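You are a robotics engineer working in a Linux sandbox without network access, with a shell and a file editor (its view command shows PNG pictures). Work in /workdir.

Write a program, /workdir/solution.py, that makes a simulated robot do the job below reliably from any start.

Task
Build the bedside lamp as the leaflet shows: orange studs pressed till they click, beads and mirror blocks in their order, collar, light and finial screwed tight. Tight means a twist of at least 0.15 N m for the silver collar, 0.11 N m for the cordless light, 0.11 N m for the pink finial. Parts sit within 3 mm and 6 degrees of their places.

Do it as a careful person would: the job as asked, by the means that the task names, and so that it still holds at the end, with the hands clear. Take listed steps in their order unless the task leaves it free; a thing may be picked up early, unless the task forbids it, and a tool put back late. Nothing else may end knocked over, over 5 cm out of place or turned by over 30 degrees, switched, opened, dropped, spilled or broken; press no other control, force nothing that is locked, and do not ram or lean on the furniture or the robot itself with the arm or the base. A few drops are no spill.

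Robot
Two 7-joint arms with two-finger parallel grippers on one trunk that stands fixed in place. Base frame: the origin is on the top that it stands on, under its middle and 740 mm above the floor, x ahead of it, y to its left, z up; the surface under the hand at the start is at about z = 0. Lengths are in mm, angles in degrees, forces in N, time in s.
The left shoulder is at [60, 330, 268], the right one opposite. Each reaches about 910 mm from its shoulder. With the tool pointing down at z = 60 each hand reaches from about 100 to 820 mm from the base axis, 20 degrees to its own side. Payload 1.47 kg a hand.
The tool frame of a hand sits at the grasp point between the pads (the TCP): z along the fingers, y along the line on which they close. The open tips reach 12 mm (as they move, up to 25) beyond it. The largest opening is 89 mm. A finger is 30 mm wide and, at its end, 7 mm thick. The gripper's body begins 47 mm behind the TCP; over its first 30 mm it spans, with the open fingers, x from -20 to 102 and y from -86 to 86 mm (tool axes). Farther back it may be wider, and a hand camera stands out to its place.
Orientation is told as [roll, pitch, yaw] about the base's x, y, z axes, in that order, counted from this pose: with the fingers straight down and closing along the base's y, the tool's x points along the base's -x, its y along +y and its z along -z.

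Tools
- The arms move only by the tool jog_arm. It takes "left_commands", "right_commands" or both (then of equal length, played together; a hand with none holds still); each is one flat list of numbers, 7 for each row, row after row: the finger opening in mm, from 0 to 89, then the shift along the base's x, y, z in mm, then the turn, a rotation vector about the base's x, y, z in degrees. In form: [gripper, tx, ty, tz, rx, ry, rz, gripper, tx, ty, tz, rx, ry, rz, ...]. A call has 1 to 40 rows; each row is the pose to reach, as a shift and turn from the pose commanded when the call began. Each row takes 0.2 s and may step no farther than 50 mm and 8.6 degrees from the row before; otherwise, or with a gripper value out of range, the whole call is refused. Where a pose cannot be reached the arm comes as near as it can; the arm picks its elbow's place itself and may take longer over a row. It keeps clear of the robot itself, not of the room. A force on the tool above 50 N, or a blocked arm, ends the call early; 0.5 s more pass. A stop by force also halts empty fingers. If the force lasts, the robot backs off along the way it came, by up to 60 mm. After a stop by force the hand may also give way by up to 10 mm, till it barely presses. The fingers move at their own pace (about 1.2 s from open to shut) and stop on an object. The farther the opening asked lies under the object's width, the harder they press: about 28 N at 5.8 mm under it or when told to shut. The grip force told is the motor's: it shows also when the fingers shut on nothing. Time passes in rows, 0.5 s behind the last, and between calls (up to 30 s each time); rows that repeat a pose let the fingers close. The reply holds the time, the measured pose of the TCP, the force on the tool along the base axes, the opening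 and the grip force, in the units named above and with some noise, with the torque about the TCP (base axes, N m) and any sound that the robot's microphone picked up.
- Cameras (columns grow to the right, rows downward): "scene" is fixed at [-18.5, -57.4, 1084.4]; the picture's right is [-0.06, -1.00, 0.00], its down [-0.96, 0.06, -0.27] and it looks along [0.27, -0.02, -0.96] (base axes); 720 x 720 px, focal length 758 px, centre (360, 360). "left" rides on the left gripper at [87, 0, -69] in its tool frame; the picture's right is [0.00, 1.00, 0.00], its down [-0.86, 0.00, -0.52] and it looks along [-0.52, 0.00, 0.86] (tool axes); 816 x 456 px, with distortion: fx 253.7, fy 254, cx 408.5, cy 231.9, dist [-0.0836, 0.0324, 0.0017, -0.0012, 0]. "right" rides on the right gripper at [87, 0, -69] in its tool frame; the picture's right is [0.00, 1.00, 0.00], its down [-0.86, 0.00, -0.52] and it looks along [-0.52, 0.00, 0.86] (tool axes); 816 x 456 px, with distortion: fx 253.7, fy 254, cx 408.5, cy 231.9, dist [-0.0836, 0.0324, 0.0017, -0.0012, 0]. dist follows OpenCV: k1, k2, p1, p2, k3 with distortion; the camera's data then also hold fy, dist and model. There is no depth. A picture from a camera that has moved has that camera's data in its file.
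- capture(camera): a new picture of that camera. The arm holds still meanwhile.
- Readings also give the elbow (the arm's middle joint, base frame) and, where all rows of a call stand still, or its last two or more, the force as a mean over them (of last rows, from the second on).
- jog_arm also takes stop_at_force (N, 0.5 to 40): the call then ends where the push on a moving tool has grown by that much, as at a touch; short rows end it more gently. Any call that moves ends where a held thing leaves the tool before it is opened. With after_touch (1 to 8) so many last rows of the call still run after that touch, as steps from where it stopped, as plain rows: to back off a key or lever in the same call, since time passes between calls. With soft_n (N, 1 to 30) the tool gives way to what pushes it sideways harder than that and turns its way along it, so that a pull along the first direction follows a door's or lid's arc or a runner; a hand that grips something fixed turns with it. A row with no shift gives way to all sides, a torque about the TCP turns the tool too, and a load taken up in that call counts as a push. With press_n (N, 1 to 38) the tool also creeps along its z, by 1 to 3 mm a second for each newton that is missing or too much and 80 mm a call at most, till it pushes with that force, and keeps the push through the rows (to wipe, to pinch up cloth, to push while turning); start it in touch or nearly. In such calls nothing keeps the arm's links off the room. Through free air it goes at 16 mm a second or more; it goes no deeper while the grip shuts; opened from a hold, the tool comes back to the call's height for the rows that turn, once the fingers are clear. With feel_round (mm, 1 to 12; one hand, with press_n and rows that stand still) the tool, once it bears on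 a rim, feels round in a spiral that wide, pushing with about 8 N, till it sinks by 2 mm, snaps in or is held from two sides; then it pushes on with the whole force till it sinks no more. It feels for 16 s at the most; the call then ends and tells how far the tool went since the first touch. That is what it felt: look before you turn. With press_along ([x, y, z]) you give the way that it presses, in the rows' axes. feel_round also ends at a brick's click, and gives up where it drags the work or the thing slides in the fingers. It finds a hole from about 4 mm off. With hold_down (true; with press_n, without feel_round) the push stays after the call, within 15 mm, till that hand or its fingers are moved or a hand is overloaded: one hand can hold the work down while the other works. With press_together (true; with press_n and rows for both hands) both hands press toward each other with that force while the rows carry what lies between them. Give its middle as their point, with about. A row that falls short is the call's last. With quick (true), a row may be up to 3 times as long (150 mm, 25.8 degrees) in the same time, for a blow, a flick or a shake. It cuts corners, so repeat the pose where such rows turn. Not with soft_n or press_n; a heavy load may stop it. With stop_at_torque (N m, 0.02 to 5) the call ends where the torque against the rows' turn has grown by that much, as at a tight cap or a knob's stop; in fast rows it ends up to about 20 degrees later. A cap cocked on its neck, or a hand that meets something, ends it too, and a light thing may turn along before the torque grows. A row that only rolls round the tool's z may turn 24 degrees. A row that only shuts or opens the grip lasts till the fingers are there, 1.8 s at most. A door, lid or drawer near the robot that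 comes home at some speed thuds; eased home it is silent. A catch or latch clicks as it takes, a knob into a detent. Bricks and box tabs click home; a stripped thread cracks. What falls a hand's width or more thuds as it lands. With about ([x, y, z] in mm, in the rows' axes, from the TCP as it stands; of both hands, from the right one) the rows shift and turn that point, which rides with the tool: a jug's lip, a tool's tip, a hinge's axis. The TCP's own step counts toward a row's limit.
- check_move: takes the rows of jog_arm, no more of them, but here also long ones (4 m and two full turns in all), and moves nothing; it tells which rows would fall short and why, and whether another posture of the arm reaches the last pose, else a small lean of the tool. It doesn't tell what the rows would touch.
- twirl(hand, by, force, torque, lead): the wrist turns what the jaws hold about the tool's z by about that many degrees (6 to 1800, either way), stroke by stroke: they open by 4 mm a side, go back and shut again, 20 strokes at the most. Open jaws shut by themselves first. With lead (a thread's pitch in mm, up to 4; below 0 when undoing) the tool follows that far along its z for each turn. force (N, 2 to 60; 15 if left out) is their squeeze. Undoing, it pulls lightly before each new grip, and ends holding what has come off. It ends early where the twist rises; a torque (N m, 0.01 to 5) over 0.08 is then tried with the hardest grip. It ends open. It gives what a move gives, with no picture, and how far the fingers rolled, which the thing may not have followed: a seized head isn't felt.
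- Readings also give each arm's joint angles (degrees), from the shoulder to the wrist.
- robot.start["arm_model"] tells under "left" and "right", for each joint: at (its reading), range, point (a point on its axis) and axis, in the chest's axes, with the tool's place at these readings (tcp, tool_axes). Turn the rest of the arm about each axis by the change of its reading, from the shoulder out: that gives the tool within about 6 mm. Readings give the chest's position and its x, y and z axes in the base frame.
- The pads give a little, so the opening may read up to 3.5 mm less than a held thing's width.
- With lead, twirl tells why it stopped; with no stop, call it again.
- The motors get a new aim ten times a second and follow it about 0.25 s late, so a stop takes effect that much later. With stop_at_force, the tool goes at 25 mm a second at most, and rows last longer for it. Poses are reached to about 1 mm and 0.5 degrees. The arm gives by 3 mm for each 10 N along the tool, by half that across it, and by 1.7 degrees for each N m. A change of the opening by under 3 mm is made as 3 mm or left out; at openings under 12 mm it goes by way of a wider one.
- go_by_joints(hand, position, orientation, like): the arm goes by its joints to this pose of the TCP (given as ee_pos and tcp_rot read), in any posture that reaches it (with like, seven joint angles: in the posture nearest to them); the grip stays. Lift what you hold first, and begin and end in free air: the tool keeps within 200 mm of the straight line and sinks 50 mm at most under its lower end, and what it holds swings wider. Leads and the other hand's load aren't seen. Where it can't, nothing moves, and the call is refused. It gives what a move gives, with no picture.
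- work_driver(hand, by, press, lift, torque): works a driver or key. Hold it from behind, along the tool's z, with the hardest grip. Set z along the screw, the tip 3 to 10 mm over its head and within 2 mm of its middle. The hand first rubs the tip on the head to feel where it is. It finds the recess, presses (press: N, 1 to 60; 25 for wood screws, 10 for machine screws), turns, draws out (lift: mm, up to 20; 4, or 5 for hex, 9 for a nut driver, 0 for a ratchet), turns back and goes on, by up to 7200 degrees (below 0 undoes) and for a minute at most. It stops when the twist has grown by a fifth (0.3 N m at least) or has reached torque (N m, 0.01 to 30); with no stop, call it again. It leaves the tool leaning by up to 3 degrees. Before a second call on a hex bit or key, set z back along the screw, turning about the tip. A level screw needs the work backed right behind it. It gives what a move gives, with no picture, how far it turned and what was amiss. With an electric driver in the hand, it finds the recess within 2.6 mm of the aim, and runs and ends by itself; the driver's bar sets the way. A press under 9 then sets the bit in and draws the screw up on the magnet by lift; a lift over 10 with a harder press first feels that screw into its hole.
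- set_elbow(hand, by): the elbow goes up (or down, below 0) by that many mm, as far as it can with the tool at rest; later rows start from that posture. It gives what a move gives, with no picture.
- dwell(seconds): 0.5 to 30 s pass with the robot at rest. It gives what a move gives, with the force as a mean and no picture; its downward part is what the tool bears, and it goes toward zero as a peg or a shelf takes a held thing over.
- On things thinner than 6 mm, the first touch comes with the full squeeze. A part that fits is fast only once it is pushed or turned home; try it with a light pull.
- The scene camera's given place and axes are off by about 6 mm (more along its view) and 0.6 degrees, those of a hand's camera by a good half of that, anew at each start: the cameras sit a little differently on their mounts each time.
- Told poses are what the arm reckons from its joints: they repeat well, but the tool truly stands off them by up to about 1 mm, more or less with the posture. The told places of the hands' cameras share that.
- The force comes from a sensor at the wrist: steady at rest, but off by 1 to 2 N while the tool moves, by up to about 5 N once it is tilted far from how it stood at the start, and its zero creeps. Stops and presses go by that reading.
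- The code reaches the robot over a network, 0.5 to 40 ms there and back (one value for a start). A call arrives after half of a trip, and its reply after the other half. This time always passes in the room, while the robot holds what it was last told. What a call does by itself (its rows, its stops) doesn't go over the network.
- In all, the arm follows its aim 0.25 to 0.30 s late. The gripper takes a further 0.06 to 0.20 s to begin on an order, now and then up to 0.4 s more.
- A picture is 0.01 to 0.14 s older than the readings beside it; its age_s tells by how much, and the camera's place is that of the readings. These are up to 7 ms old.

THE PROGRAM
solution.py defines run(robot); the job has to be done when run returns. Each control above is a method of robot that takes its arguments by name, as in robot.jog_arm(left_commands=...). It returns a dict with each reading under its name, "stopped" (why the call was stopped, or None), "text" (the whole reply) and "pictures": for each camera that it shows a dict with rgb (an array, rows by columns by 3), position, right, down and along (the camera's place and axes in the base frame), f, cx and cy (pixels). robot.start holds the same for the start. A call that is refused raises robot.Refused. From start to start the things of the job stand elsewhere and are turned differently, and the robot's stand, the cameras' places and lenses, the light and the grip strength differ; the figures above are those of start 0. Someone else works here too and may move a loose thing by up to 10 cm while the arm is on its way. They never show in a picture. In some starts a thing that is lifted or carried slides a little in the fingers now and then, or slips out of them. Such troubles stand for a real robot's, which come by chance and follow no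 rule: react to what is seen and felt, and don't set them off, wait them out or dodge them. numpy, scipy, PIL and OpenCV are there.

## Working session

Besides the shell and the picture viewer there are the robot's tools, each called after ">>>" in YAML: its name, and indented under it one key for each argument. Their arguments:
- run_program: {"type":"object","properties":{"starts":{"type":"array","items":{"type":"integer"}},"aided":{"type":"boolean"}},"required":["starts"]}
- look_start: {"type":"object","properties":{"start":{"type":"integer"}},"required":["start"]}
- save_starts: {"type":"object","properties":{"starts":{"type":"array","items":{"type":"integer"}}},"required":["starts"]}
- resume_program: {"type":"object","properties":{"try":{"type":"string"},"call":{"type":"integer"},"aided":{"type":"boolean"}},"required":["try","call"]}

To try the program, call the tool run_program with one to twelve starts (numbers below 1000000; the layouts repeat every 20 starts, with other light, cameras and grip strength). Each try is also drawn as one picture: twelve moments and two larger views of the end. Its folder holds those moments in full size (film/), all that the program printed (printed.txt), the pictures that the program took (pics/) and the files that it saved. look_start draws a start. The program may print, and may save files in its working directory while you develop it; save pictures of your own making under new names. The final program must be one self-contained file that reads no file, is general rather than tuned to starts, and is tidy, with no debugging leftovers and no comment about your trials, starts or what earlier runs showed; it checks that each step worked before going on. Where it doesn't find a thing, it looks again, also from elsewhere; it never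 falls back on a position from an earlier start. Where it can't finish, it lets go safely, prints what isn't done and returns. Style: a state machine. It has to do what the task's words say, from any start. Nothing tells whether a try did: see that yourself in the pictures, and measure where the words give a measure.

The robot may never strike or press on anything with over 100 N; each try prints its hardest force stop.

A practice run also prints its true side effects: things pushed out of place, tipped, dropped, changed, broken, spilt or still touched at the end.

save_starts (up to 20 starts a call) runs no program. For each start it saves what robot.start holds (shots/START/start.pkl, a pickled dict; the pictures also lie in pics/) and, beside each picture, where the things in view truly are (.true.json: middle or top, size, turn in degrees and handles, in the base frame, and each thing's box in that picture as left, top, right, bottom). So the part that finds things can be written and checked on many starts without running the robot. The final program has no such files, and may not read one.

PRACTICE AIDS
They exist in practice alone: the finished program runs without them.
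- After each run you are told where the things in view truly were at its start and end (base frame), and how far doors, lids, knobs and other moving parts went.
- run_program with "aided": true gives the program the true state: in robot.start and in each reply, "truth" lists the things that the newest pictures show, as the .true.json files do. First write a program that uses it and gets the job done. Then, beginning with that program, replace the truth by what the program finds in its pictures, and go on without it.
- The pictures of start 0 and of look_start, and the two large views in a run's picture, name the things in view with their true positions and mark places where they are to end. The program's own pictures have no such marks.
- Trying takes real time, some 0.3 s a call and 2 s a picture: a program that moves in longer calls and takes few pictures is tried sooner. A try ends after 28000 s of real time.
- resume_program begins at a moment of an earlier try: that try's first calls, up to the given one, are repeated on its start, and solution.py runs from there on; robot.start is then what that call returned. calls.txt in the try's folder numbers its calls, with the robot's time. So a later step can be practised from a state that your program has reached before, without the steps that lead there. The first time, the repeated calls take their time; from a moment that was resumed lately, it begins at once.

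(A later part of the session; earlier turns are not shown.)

>>> run_program:
  starts: [42,43,44,45,46,49,50,51,53,56,58,59]
  aided: true

```text
start 42: the program ran to its end; ended at 1661 s after 806 calls; force stops 0; side effects: none; picture: runs/018_start42/film.png
truly, at the start (base frame, mm): lamp base middle [395.0, -30.0, 93.0], turned 149.0 degrees; black bead middle [283.0, -61.0, 17.0], turned 131.0 degrees; mirror block middle [370.0, 259.0, 24.0], turned 45.0 degrees; pink bead middle [184.0, 260.0, 14.0], turned 76.0 degrees; mirror block middle [474.0, 298.0, 24.0], turned 40.0 degrees; blue bead middle [250.0, 15.0, 17.0], turned 93.0 degrees; mirror block middle [367.0, 114.0, 24.0], turned -60.0 degrees; black bead middle [308.0, 355.0, 17.0], turned 130.0 degrees; lamp shade middle [395.0, -285.0, 51.0], turned -90.0 degrees; orange gem stud middle [168.0, 82.0, 9.0], turned 119.0 degrees; orange gem stud middle [142.0, -22.0, 9.0], turned 107.0 degrees; orange gem stud middle [267.0, -309.0, 19.0], turned -55.0 degrees; orange gem stud middle [497.0, -280.0, 19.0], turned 25.0 degrees; silver collar middle [365.0, -384.0, 22.0], turned -51.0 degrees; cordless light middle [376.0, -139.0, 31.0], turned 119.0 degrees; pink finial middle [495.0, 62.0, 21.0], turned -159.0 degrees
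truly, at the end (base frame, mm): lamp base middle [396.0, -31.0, 93.0], turned 160.0 degrees; black bead middle [396.0, -31.0, 39.0], turned 20.0 degrees; mirror block middle [395.0, -31.0, 100.0], turned 70.0 degrees; pink bead middle [396.0, -31.0, 79.0], turned 44.0 degrees; mirror block middle [396.0, -32.0, 141.0], turned -20.0 degrees; blue bead middle [396.0, -31.0, 120.0], turned 101.0 degrees; mirror block middle [396.0, -31.0, 59.0], turned -20.0 degrees; black bead middle [395.0, -31.0, 161.0], turned 90.0 degrees; lamp shade middle [396.0, -31.0, 210.0], turned 67.0 degrees; orange gem stud middle [375.0, 15.0, 41.0], turned -172.0 degrees; orange gem stud middle [350.0, -53.0, 41.0], turned 120.0 degrees; orange gem stud middle [417.0, -77.0, 41.0], turned 157.0 degrees; orange gem stud middle [442.0, -10.0, 41.0], turned 88.0 degrees; cordless light middle [396.0, -31.0, 221.0], turned -65.0 degrees; pink finial middle [396.0, -31.0, 262.0], turned -97.0 degrees
Step 4: the orange stud has slid in the fingers.
Step 5: the black bead is not where it was.
Step 15: the pink finial did not find its thread.
Step 15: the pink finial does not show in its place.
TIME CAP
Not done: taking the hands clear.
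real time 6689 pictures 158

start 43: the program ran to its end; ended at 1470 s after 737 calls; force stops 0; side effects: none; picture: runs/018_start43/film.png
truly, at the start (base frame, mm): lamp base middle [393.0, 17.0, 93.0], turned 12.0 degrees; black bead middle [55.0, 74.0, 7.0], turned 170.0 degrees; mirror block middle [407.0, 354.0, 24.0], turned -69.0 degrees; pink bead middle [201.0, 31.0, 17.0], turned -9.0 degrees; mirror block middle [493.0, 190.0, 24.0], turned 60.0 degrees; blue bead middle [218.0, 112.0, 17.0], turned 67.0 degrees; mirror block middle [310.0, 156.0, 24.0], turned 99.0 degrees; black bead middle [458.0, 275.0, 17.0], turned 116.0 degrees; lamp shade middle [242.0, -359.0, 51.0], turned -8.0 degrees; orange gem stud middle [161.0, -256.0, 9.0], turned 12.0 degrees; orange gem stud middle [241.0, -71.0, 19.0], turned 75.0 degrees; orange gem stud middle [168.0, -116.0, 8.0], turned -59.0 degrees; orange gem stud middle [412.0, -152.0, 19.0], turned -91.0 degrees; silver collar middle [375.0, -110.0, 22.0], turned 81.0 degrees; cordless light middle [472.0, -124.0, 31.0], turned 70.0 degrees; pink finial middle [485.0, -14.0, 21.0], turned 136.0 degrees
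truly, at the end (base frame, mm): lamp base middle [392.0, 14.0, 93.0], turned 12.0 degrees; black bead middle [392.0, 15.0, 161.0], turned 69.0 degrees; mirror block middle [392.0, 14.0, 141.0], turned -168.0 degrees; pink bead middle [392.0, 15.0, 79.0], turned 3.0 degrees; mirror block middle [392.0, 14.0, 100.0], turned 13.0 degrees; blue bead middle [392.0, 15.0, 120.0], turned 14.0 degrees; mirror block middle [392.0, 15.0, 59.0], turned 11.0 degrees; black bead middle [392.0, 14.0, 38.0], turned 49.0 degrees; lamp shade middle [392.0, 14.0, 210.0], turned -38.0 degrees; orange gem stud middle [435.0, -13.0, 41.0], turned 87.0 degrees; orange gem stud middle [420.0, 57.0, 41.0], turned 118.0 degrees; orange gem stud middle [364.0, -29.0, 41.0], turned -72.0 degrees; orange gem stud middle [349.0, 42.0, 41.0], turned -119.0 degrees; silver collar middle [392.0, 14.0, 180.0], turned 60.0 degrees; cordless light middle [392.0, 14.0, 221.0], turned -55.0 degrees; pink finial middle [392.0, 14.0, 264.0], turned 31.0 degrees
Step 15: the pink finial did not find its thread.
TIME CAP
Not done: taking the hands clear.
real time 5939 pictures 143

start 44: the program ran to its end; ended at 1330 s after 616 calls; force stops 0; side effects: none; picture: runs/018_start44/film.png
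truly, at the start (base frame, mm): lamp base middle [317.0, -78.0, 93.0], turned 167.0 degrees; black bead middle [238.0, 43.0, 17.0], turned -131.0 degrees; mirror block middle [362.0, 113.0, 24.0], turned -27.0 degrees; pink bead middle [98.0, -77.0, 7.0], turned -10.0 degrees; mirror block middle [312.0, 22.0, 24.0], turned 38.0 degrees; blue bead middle [92.0, 127.0, 7.0], turned 54.0 degrees; mirror block middle [438.0, -125.0, 24.0], turned -108.0 degrees; black bead middle [423.0, -37.0, 17.0], turned 29.0 degrees; lamp shade middle [369.0, -432.0, 51.0], turned -140.0 degrees; orange gem stud middle [122.0, -137.0, 9.0], turned 13.0 degrees; orange gem stud middle [142.0, -11.0, 19.0], turned 24.0 degrees; orange gem stud middle [163.0, -109.0, 19.0], turned 37.0 degrees; orange gem stud middle [372.0, -277.0, 19.0], turned 34.0 degrees; silver collar middle [370.0, -186.0, 22.0], turned -133.0 degrees; cordless light middle [429.0, -193.0, 31.0], turned 7.0 degrees; pink finial middle [344.0, 219.0, 21.0], turned -153.0 degrees
truly, at the end (base frame, mm): lamp base middle [317.0, -76.0, 93.0], turned 168.0 degrees; black bead middle [317.0, -76.0, 161.0], turned -119.0 degrees; mirror block middle [316.0, -76.0, 141.0], turned -102.0 degrees; pink bead middle [317.0, -77.0, 79.0], turned -55.0 degrees; mirror block middle [316.0, -76.0, 59.0], turned 78.0 degrees; blue bead middle [316.0, -76.0, 120.0], turned 52.0 degrees; mirror block middle [316.0, -76.0, 100.0], turned -12.0 degrees; black bead middle [317.0, -76.0, 38.0], turned -32.0 degrees; lamp shade middle [317.0, -76.0, 210.0], turned 138.0 degrees; orange gem stud middle [344.0, -119.0, 41.0], turned 160.0 degrees; orange gem stud middle [289.0, -33.0, 41.0], turned -104.0 degrees; orange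 gem stud middle [274.0, -104.0, 41.0], turned 102.0 degrees; orange gem stud middle [360.0, -49.0, 41.0], turned -157.0 degrees; cordless light middle [317.0, -76.0, 221.0], turned 10.0 degrees; pink finial middle [317.0, -76.0, 262.0], turned 164.0 degrees
Step 15: the pink finial did not find its thread.
The lamp is built.
real time 5235 pictures 122

start 45: the program ran to its end; ended at 1374 s after 786 calls; force stops 0; side effects: none; picture: runs/018_start45/film.png
truly, at the start (base frame, mm): lamp base middle [323.0, 43.0, 93.0], turned -175.0 degrees; black bead middle [112.0, 90.0, 7.0], turned 75.0 degrees; mirror block middle [469.0, 47.0, 24.0], turned 77.0 degrees; pink bead middle [254.0, 369.0, 17.0], turned 57.0 degrees; mirror block middle [339.0, 174.0, 24.0], turned -43.0 degrees; blue bead middle [273.0, 220.0, 17.0], turned 74.0 degrees; mirror block middle [480.0, 228.0, 24.0], turned 117.0 degrees; black bead middle [473.0, 294.0, 17.0], turned -26.0 degrees; lamp shade middle [361.0, -241.0, 51.0], turned -97.0 degrees; orange gem stud middle [249.0, 121.0, 19.0], turned -154.0 degrees; orange gem stud middle [174.0, -182.0, 9.0], turned 46.0 degrees; orange gem stud middle [195.0, -137.0, 19.0], turned 45.0 degrees; orange gem stud middle [439.0, -142.0, 19.0], turned -158.0 degrees; silver collar middle [454.0, -96.0, 22.0], turned -68.0 degrees; cordless light middle [334.0, -359.0, 31.0], turned 128.0 degrees; pink finial middle [408.0, 301.0, 21.0], turned 54.0 degrees
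truly, at the end (base frame, mm): lamp base middle [322.0, 42.0, 93.0], turned -175.0 degrees; black bead middle [323.0, 43.0, 39.0], turned 122.0 degrees; mirror block middle [322.0, 42.0, 100.0], turned 95.0 degrees; pink bead middle [322.0, 42.0, 79.0], turned -58.0 degrees; mirror block middle [322.0, 42.0, 59.0], turned -139.0 degrees; blue bead middle [322.0, 42.0, 120.0], turned 71.0 degrees; mirror block middle [322.0, 42.0, 141.0], turned -175.0 degrees; black bead middle [322.0, 43.0, 161.0], turned -90.0 degrees; lamp shade middle [326.0, 30.0, 182.0], turned -172.0 degrees; orange gem stud middle [355.0, 81.0, 41.0], turned -123.0 degrees; orange gem stud middle [361.0, 9.0, 41.0], turned 21.0 degrees; orange gem stud middle [289.0, 3.0, 41.0], turned 134.0 degrees; orange gem stud middle [283.0, 75.0, 41.0], turned 154.0 degrees; silver collar middle [322.0, 42.0, 180.0], turned -71.0 degrees; cordless light middle [322.0, 42.0, 221.0], turned -32.0 degrees; pink finial middle [408.0, 301.0, 21.0], turned 54.0 degrees
Step 4: the orange stud is not where it was.
Step 6: the mirror block has slid in the fingers.
Step 14: the lamp shade did not slide on.
Step 14: the lamp shade slipped out of the fingers.
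Step 14: the lamp shade does not show in its place.
Step 14: the left hand did not get through.
Step 14: the left hand did not get through.
Step 14: the left hand did not get through.
Step 14: the left hand did not get through.
Step 14: the lamp shade is not on the lamp.
Not done: lamp shade, pink finial.
real time 4728 pictures 158

start 46: the program ran to its end; ended at 1724 s after 872 calls; force stops 0; side effects: none; picture: runs/018_start46/film.png
truly, at the start (base frame, mm): lamp base middle [265.0, -105.0, 93.0], turned -90.0 degrees; black bead middle [217.0, 2.0, 17.0], turned -147.0 degrees; mirror block middle [367.0, 30.0, 24.0], turned 13.0 degrees; mirror block middle [381.0, -104.0, 24.0], turned 151.0 degrees; mirror block middle [395.0, -173.0, 24.0], turned -177.0 degrees; black bead middle [351.0, 179.0, 17.0], turned 157.0 degrees; lamp shade middle [345.0, -385.0, 51.0], turned -90.0 degrees; orange gem stud middle [229.0, -383.0, 19.0], turned -24.0 degrees; orange gem stud middle [250.0, -343.0, 19.0], turned 101.0 degrees; orange gem stud middle [149.0, -267.0, 19.0], turned -6.0 degrees; orange gem stud middle [172.0, -453.0, 19.0], turned 6.0 degrees; silver collar middle [267.0, -480.0, 22.0], turned 143.0 degrees; cordless light middle [309.0, -261.0, 31.0], turned 14.0 degrees; pink finial middle [318.0, -184.0, 21.0], turned -149.0 degrees; leaflet middle [580.0, -135.0, 133.0], turned -90.0 degrees; grey project board middle [305.0, -105.0, 13.0], turned -90.0 degrees
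truly, at the end (base frame, mm): lamp base middle [260.0, -103.0, 93.0], turned -92.0 degrees; black bead middle [260.0, -103.0, 39.0], turned -106.0 degrees; mirror block middle [261.0, -103.0, 141.0], turned -2.0 degrees; pink bead middle [260.0, -103.0, 79.0], turned -20.0 degrees; mirror block middle [261.0, -102.0, 59.0], turned 176.0 degrees; blue bead middle [260.0, -103.0, 120.0], turned -152.0 degrees; mirror block middle [260.0, -103.0, 100.0], turned -92.0 degrees; black bead middle [260.0, -103.0, 161.0], turned 154.0 degrees; lamp shade middle [261.0, -103.0, 210.0], turned -37.0 degrees; orange gem stud middle [223.0, -138.0, 41.0], turned 175.0 degrees; orange gem stud middle [225.0, -66.0, 41.0], turned -4.0 degrees; orange gem stud middle [297.0, -68.0, 41.0], turned 5.0 degrees; orange gem stud middle [295.0, -140.0, 41.0], turned -39.0 degrees; cordless light middle [260.0, -103.0, 221.0], turned -52.0 degrees; pink finial middle [260.0, -103.0, 262.0], turned 124.0 degrees
Step 3: the orange stud is not where it was.
Step 15: the pink finial did not find its thread.
Step 15: the pink finial does not show in its place.
TIME CAP
Not done: taking the hands clear.
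real time 6516 pictures 166

start 49: the program ran to its end; ended at 1425 s after 672 calls; force stops 0; side effects: none; picture: runs/018_start49/film.png
truly, at the start (base frame, mm): lamp base middle [310.0, -77.0, 93.0], turned -90.0 degrees; black bead middle [200.0, -141.0, 17.0], turned 142.0 degrees; mirror block middle [385.0, 165.0, 24.0], turned -58.0 degrees; pink bead middle [193.0, 1.0, 17.0], turned 158.0 degrees; mirror block middle [393.0, 43.0, 24.0], turned -119.0 degrees; blue bead middle [247.0, 289.0, 17.0], turned 132.0 degrees; mirror block middle [338.0, 7.0, 24.0], turned 35.0 degrees; black bead middle [447.0, 112.0, 17.0], turned 150.0 degrees; lamp shade middle [390.0, -452.0, 51.0], turned 55.0 degrees; orange gem stud middle [242.0, 27.0, 19.0], turned 143.0 degrees; orange gem stud middle [298.0, -156.0, 19.0], turned -48.0 degrees; orange gem stud middle [171.0, -297.0, 9.0], turned -157.0 degrees; orange gem stud middle [447.0, -322.0, 19.0], turned -62.0 degrees; silver collar middle [371.0, -224.0, 22.0], turned 171.0 degrees; cordless light middle [448.0, -190.0, 31.0], turned 49.0 degrees; pink finial middle [440.0, -137.0, 21.0], turned -176.0 degrees
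truly, at the end (base frame, mm): lamp base middle [306.0, -79.0, 93.0], turned -99.0 degrees; black bead middle [306.0, -79.0, 38.0], turned 150.0 degrees; mirror block middle [306.0, -79.0, 141.0], turned -100.0 degrees; pink bead middle [306.0, -79.0, 79.0], turned 165.0 degrees; mirror block middle [306.0, -79.0, 100.0], turned 172.0 degrees; blue bead middle [306.0, -79.0, 120.0], turned -174.0 degrees; mirror block middle [305.0, -78.0, 59.0], turned -9.0 degrees; black bead middle [306.0, -79.0, 161.0], turned 119.0 degrees; lamp shade middle [306.0, -78.0, 210.0], turned -151.0 degrees; orange gem stud middle [276.0, -38.0, 41.0], turned 58.0 degrees; orange gem stud middle [265.0, -109.0, 41.0], turned 47.0 degrees; orange gem stud middle [336.0, -120.0, 41.0], turned 88.0 degrees; orange gem stud middle [347.0, -49.0, 41.0], turned -96.0 degrees; cordless light middle [306.0, -79.0, 221.0], turned -65.0 degrees; pink finial middle [306.0, -79.0, 262.0], turned -174.0 degrees
Step 15: the pink finial did not find its thread.
TIME CAP
Not done: taking the hands clear.
real time 5840 pictures 134

start 50: the program ran to its end; ended at 1670 s after 830 calls; force stops 0; side effects: none; picture: runs/018_start50/film.png
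truly, at the start (base frame, mm): lamp base middle [269.0, 36.0, 93.0], turned -109.0 degrees; black bead middle [56.0, 152.0, 7.0], turned 20.0 degrees; mirror block middle [384.0, -117.0, 24.0], turned -16.0 degrees; pink bead middle [2.0, 209.0, 7.0], turned 97.0 degrees; mirror block middle [272.0, 298.0, 24.0], turned 64.0 degrees; blue bead middle [86.0, 29.0, 7.0], turned 71.0 degrees; mirror block middle [293.0, 202.0, 24.0], turned 42.0 degrees; black bead middle [348.0, 141.0, 17.0], turned -112.0 degrees; lamp shade middle [321.0, -299.0, 51.0], turned 87.0 degrees; orange gem stud middle [230.0, -260.0, 19.0], turned -147.0 degrees; orange gem stud middle [128.0, -166.0, 9.0], turned 104.0 degrees; orange gem stud middle [115.0, -129.0, 9.0], turned 97.0 degrees; orange gem stud middle [271.0, -446.0, 19.0], turned -25.0 degrees; silver collar middle [282.0, -399.0, 22.0], turned 39.0 degrees; cordless light middle [348.0, -180.0, 31.0], turned 160.0 degrees; pink finial middle [339.0, 275.0, 21.0], turned 26.0 degrees
truly, at the end (base frame, mm): lamp base middle [269.0, 37.0, 93.0], turned -101.0 degrees; black bead middle [270.0, 37.0, 161.0], turned 4.0 degrees; mirror block middle [269.0, 37.0, 100.0], turned -11.0 degrees; pink bead middle [269.0, 37.0, 79.0], turned 116.0 degrees; mirror block middle [269.0, 37.0, 141.0], turned 170.0 degrees; blue bead middle [269.0, 37.0, 120.0], turned 99.0 degrees; mirror block middle [269.0, 37.0, 59.0], turned 81.0 degrees; black bead middle [269.0, 37.0, 38.0], turned -126.0 degrees; lamp shade middle [269.0, 37.0, 210.0], turned 132.0 degrees; orange gem stud middle [298.0, -5.0, 41.0], turned -154.0 degrees; orange gem stud middle [227.0, 8.0, 41.0], turned 156.0 degrees; orange gem stud middle [241.0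, 79.0, 41.0], turned -176.0 degrees; orange gem stud middle [311.0, 66.0, 41.0], turned 176.0 degrees; cordless light middle [269.0, 37.0, 221.0], turned -133.0 degrees; pink finial middle [269.0, 37.0, 262.0], turned -10.0 degrees
Step 2: the orange stud is not where it was.
Step 15: the pink finial did not find its thread.
TIME CAP
Not done: taking the hands clear.
real time 6339 pictures 158

start 51: the program ran to its end; ended at 1522 s after 760 calls; force stops 0; side effects: none; picture: runs/018_start51/film.png
truly, at the start (base frame, mm): lamp base middle [314.0, 32.0, 93.0], turned 88.0 degrees; black bead middle [249.0, 349.0, 17.0], turned 116.0 degrees; mirror block middle [394.0, 334.0, 24.0], turned -148.0 degrees; pink bead middle [180.0, 189.0, 13.0], turned -101.0 degrees; mirror block middle [397.0, 236.0, 24.0], turned 46.0 degrees; blue bead middle [86.0, 192.0, 7.0], turned -118.0 degrees; mirror block middle [401.0, -34.0, 24.0], turned -180.0 degrees; black bead middle [471.0, 88.0, 17.0], turned -59.0 degrees; lamp shade middle [416.0, -370.0, 51.0], turned 4.0 degrees; orange gem stud middle [173.0, -225.0, 9.0], turned 2.0 degrees; orange gem stud middle [219.0, 13.0, 19.0], turned -104.0 degrees; orange gem stud middle [157.0, -29.0, 9.0], turned -64.0 degrees; orange gem stud middle [497.0, -224.0, 19.0], turned 115.0 degrees; silver collar middle [377.0, -170.0, 22.0], turned -135.0 degrees; cordless light middle [444.0, -92.0, 31.0], turned 118.0 degrees; pink finial middle [394.0, 102.0, 21.0], turned -4.0 degrees
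truly, at the end (base frame, mm): lamp base middle [314.0, 30.0, 93.0], turned 93.0 degrees; black bead middle [314.0, 29.0, 161.0], turned -25.0 degrees; mirror block middle [314.0, 29.0, 141.0], turned 92.0 degrees; pink bead middle [315.0, 30.0, 79.0], turned -21.0 degrees; mirror block middle [314.0, 29.0, 100.0], turned 2.0 degrees; blue bead middle [315.0, 29.0, 120.0], turned -71.0 degrees; mirror block middle [314.0, 30.0, 59.0], turned -85.0 degrees; black bead middle [315.0, 29.0, 38.0], turned -55.0 degrees; lamp shade middle [315.0, 30.0, 210.0], turned 61.0 degrees; orange gem stud middle [280.0, -8.0, 41.0], turned -43.0 degrees; orange gem stud middle [348.0, 68.0, 41.0], turned 39.0 degrees; orange gem stud middle [276.0, 64.0, 41.0], turned -179.0 degrees; orange gem stud middle [352.0, -4.0, 41.0], turned -139.0 degrees; cordless light middle [314.0, 30.0, 221.0], turned 119.0 degrees; pink finial middle [314.0, 30.0, 262.0], turned -52.0 degrees
Step 11: the fingers did not close on the black bead.
TIME CAP
Not done: taking the hands clear.
real time 5783 pictures 148

start 53: the program ran to its end; ended at 1532 s after 767 calls; force stops 0; side effects: none; picture: runs/018_start53/film.png
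truly, at the start (base frame, mm): lamp base middle [315.0, 91.0, 93.0], turned 119.0 degrees; black bead middle [193.0, 395.0, 17.0], turned -30.0 degrees; mirror block middle [483.0, 253.0, 24.0], turned 12.0 degrees; pink bead middle [291.0, 368.0, 17.0], turned -171.0 degrees; mirror block middle [465.0, 152.0, 24.0], turned -63.0 degrees; blue bead middle [205.0, 273.0, 17.0], turned -48.0 degrees; mirror block middle [464.0, -6.0, 24.0], turned 135.0 degrees; black bead middle [320.0, 193.0, 17.0], turned -153.0 degrees; lamp shade middle [395.0, -311.0, 51.0], turned -74.0 degrees; orange gem stud middle [182.0, -224.0, 19.0], turned 17.0 degrees; orange gem stud middle [221.0, 42.0, 19.0], turned -19.0 degrees; orange gem stud middle [262.0, -236.0, 19.0], turned -63.0 degrees; orange gem stud middle [234.0, -345.0, 19.0], turned 101.0 degrees; silver collar middle [324.0, -181.0, 22.0], turned 138.0 degrees; cordless light middle [459.0, -101.0, 31.0], turned -18.0 degrees; pink finial middle [411.0, 306.0, 21.0], turned 180.0 degrees
truly, at the end (base frame, mm): lamp base middle [316.0, 90.0, 93.0], turned 121.0 degrees; black bead middle [316.0, 89.0, 161.0], turned -124.0 degrees; mirror block middle [316.0, 90.0, 141.0], turned 120.0 degrees; pink bead middle [315.0, 90.0, 79.0], turned 116.0 degrees; mirror block middle [315.0, 90.0, 59.0], turned 28.0 degrees; blue bead middle [315.0, 90.0, 120.0], turned -63.0 degrees; mirror block middle [315.0, 90.0, 100.0], turned 120.0 degrees; black bead middle [316.0, 90.0, 38.0], turned 171.0 degrees; lamp shade middle [316.0, 90.0, 210.0], turned -47.0 degrees; orange gem stud middle [303.0, 41.0, 41.0], turned 8.0 degrees; orange gem stud middle [328.0, 139.0, 41.0], turned -33.0 degrees; orange gem stud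 middle [266.0, 102.0, 41.0], turned -25.0 degrees; orange gem stud middle [365.0, 78.0, 41.0], turned -110.0 degrees; cordless light middle [316.0, 90.0, 221.0], turned 104.0 degrees; pink finial middle [316.0, 90.0, 262.0], turned 138.0 degrees
Step 5: the black bead is not where it was.
Step 15: the pink finial did not find its thread.
TIME CAP
Not done: taking the hands clear.
real time 5717 pictures 147

start 56: the program ran to its end; ended at 1529 s after 769 calls; force stops 0; side effects: none; picture: runs/018_start56/film.png
truly, at the start (base frame, mm): lamp base middle [398.0, 130.0, 93.0], turned 113.0 degrees; black bead middle [281.0, 258.0, 17.0], turned -78.0 degrees; mirror block middle [478.0, 279.0, 24.0], turned 179.0 degrees; pink bead middle [278.0, 139.0, 17.0], turned 151.0 degrees; mirror block middle [384.0, 448.0, 24.0], turned 142.0 degrees; blue bead middle [179.0, 268.0, 12.0], turned 152.0 degrees; mirror block middle [445.0, 403.0, 24.0], turned 150.0 degrees; black bead middle [371.0, 250.0, 17.0], turned 130.0 degrees; lamp shade middle [342.0, -260.0, 51.0], turned -173.0 degrees; orange gem stud middle [165.0, -192.0, 9.0], turned -28.0 degrees; orange gem stud middle [191.0, -1.0, 19.0], turned -23.0 degrees; orange gem stud middle [214.0, -143.0, 19.0], turned 77.0 degrees; orange gem stud middle [250.0, -320.0, 19.0], turned -2.0 degrees; silver collar middle [397.0, 11.0, 22.0], turned -118.0 degrees; cordless light middle [367.0, -143.0, 31.0], turned -111.0 degrees; pink finial middle [315.0, 443.0, 21.0], turned 108.0 degrees
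truly, at the end (base frame, mm): lamp base middle [397.0, 130.0, 93.0], turned 113.0 degrees; black bead middle [397.0, 130.0, 161.0], turned -122.0 degrees; mirror block middle [397.0, 129.0, 59.0], turned 113.0 degrees; pink bead middle [397.0, 130.0, 79.0], turned 178.0 degrees; mirror block middle [397.0, 130.0, 141.0], turned 23.0 degrees; blue bead middle [397.0, 130.0, 120.0], turned 157.0 degrees; mirror block middle [397.0, 130.0, 100.0], turned 113.0 degrees; black bead middle [397.0, 130.0, 38.0], turned 88.0 degrees; lamp shade middle [397.0, 130.0, 210.0], turned 55.0 degrees; orange gem stud middle [378.0, 83.0, 41.0], turned -45.0 degrees; orange gem stud middle [416.0, 177.0, 41.0], turned 164.0 degrees; orange gem stud middle [350.0, 149.0, 41.0], turned 109.0 degrees; orange gem stud middle [445.0, 111.0, 41.0], turned 154.0 degrees; cordless light middle [397.0, 130.0, 221.0], turned 41.0 degrees; pink finial middle [397.0, 130.0, 262.0], turned 38.0 degrees
Step 1: the stud did not click.
Step 4: the orange stud is not where it was.
Step 15: the pink finial did not find its thread.
TIME CAP
Not done: taking the hands clear.
real time 5887 pictures 144

start 58: the program ran to its end; ended at 1624 s after 900 calls; force stops 0; side effects: none; picture: runs/018_start58/film.png
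truly, at the start (base frame, mm): lamp base middle [354.0, -92.0, 93.0], turned 9.0 degrees; black bead middle [114.0, 105.0, 7.0], turned -79.0 degrees; mirror block middle [358.0, 65.0, 24.0], turned -134.0 degrees; pink bead middle [298.0, 41.0, 17.0], turned 153.0 degrees; mirror block middle [404.0, 225.0, 24.0], turned -113.0 degrees; blue bead middle [281.0, 296.0, 17.0], turned -111.0 degrees; mirror block middle [484.0, -64.0, 24.0], turned 100.0 degrees; black bead middle [427.0, 156.0, 17.0], turned -32.0 degrees; lamp shade middle [433.0, -418.0, 51.0], turned -119.0 degrees; orange gem stud middle [206.0, 35.0, 19.0], turned 75.0 degrees; orange gem stud middle [271.0, -199.0, 19.0], turned 65.0 degrees; orange gem stud middle [267.0, -146.0, 19.0], turned -7.0 degrees; orange gem stud middle [255.0, -429.0, 19.0], turned -123.0 degrees; silver collar middle [138.0, -445.0, 12.0], turned -15.0 degrees; cordless light middle [395.0, -238.0, 31.0], turned 3.0 degrees; pink finial middle [338.0, 161.0, 21.0], turned -47.0 degrees
truly, at the end (base frame, mm): lamp base middle [352.0, -91.0, 93.0], turned 8.0 degrees; black bead middle [351.0, -91.0, 161.0], turned -58.0 degrees; mirror block middle [352.0, -91.0, 100.0], turned -172.0 degrees; pink bead middle [352.0, -91.0, 79.0], turned 172.0 degrees; mirror block middle [352.0, -91.0, 141.0], turned -172.0 degrees; blue bead middle [352.0, -91.0, 120.0], turned -168.0 degrees; mirror block middle [351.0, -91.0, 59.0], turned 98.0 degrees; black bead middle [352.0, -92.0, 38.0], turned -89.0 degrees; lamp shade middle [352.0, -91.0, 210.0], turned -52.0 degrees; orange gem stud middle [382.0, -50.0, 41.0], turned -17.0 degrees; orange gem stud middle [321.0, -132.0, 41.0], turned 115.0 degrees; orange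 gem stud middle [311.0, -61.0, 41.0], turned -13.0 degrees; orange gem stud middle [393.0, -122.0, 41.0], turned 25.0 degrees; cordless light middle [352.0, -91.0, 221.0], turned 64.0 degrees; pink finial middle [352.0, -91.0, 268.0], turned -44.0 degrees
Step 3: the orange stud is not where it was.
Step 12: the silver collar slipped out of the fingers.
Step 12: the silver collar is not where it was.
Step 15: the pink finial did not find its thread.
Step 15: the pink finial has slid in the fingers.
Step 15: the pink finial did not find its thread.
Step 15: the pink finial does not show in its place.
TIME CAP
Not done: pink finial.
real time 5545 pictures 171

start 59: the program ran to its end; ended at 1441 s after 696 calls; force stops 0; side effects: none; picture: runs/018_start59/film.png
truly, at the start (base frame, mm): lamp base middle [357.0, 93.0, 93.0], turned -101.0 degrees; black bead middle [226.0, -133.0, 17.0], turned -89.0 degrees; mirror block middle [322.0, 403.0, 24.0], turned 135.0 degrees; pink bead middle [212.0, 334.0, 17.0], turned 63.0 degrees; mirror block middle [440.0, 243.0, 24.0], turned 150.0 degrees; blue bead middle [193.0, 156.0, 17.0], turned 82.0 degrees; mirror block middle [308.0, 220.0, 24.0], turned -159.0 degrees; black bead middle [423.0, 358.0, 17.0], turned -57.0 degrees; lamp shade middle [443.0, -297.0, 51.0], turned -178.0 degrees; orange gem stud middle [201.0, -84.0, 19.0], turned 33.0 degrees; orange gem stud middle [164.0, -128.0, 9.0], turned 83.0 degrees; orange gem stud middle [164.0, 105.0, 9.0], turned 178.0 degrees; orange gem stud middle [309.0, -344.0, 19.0], turned -176.0 degrees; silver collar middle [325.0, -95.0, 22.0], turned -90.0 degrees; cordless light middle [272.0, -273.0, 31.0], turned -142.0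 degrees; pink finial middle [367.0, 344.0, 21.0], turned 71.0 degrees
truly, at the end (base frame, mm): lamp base middle [357.0, 92.0, 93.0], turned -101.0 degrees; black bead middle [357.0, 92.0, 161.0], turned -78.0 degrees; mirror block middle [357.0, 92.0, 141.0], turned 78.0 degrees; pink bead middle [356.0, 92.0, 79.0], turned 27.0 degrees; mirror block middle [357.0, 92.0, 100.0], turned 168.0 degrees; blue bead middle [357.0, 91.0, 120.0], turned 79.0 degrees; mirror block middle [356.0, 92.0, 59.0], turned 169.0 degrees; black bead middle [357.0, 92.0, 38.0], turned -100.0 degrees; lamp shade middle [357.0, 92.0, 210.0], turned 155.0 degrees; orange gem stud middle [328.0, 134.0, 41.0], turned 80.0 degrees; orange gem stud middle [385.0, 50.0, 41.0], turned 18.0 degrees; orange gem stud middle [314.0, 64.0, 41.0], turned -150.0 degrees; orange gem stud middle [399.0, 120.0, 41.0], turned 41.0 degrees; cordless light middle [357.0, 92.0, 221.0], turned -17.0 degrees; pink finial middle [357.0, 92.0, 262.0], turned 22.0 degrees
Step 14: the lamp shade did not slide on.
Step 15: the pink finial did not find its thread.
TIME CAP
Not done: taking the hands clear.
real time 5725 pictures 133
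```

```bash
cd /workdir; wc -l src/*.py; ls; ls runs | tail -20
```

```text
  111 src/a_geometry.py
  135 src/b_robot.py
  205 src/c_kit.py
  237 src/d_vision.py
  187 src/e_room.py
  285 src/f_arm.py
  139 src/g_plans.py
  488 src/h_builder.py
   29 src/z_dev.py
 1816 total
__pycache__
build.py
cam.py
crops.py
data.py
dev
hx.py
kin.py
lamp.py
lint.py
mont.py
pics
pr.sh
runs
shots
solution.py
src
src_v2
start0
tr.sh
tt.py
016_start33
016_start34
016_start37
016_start38
017_start0
017_start1
017_start4
017_start6
018_start42
018_start43
018_start44
018_start45
018_start46
018_start49
018_start50
018_start51
018_start53
018_start56
018_start58
018_start59
```

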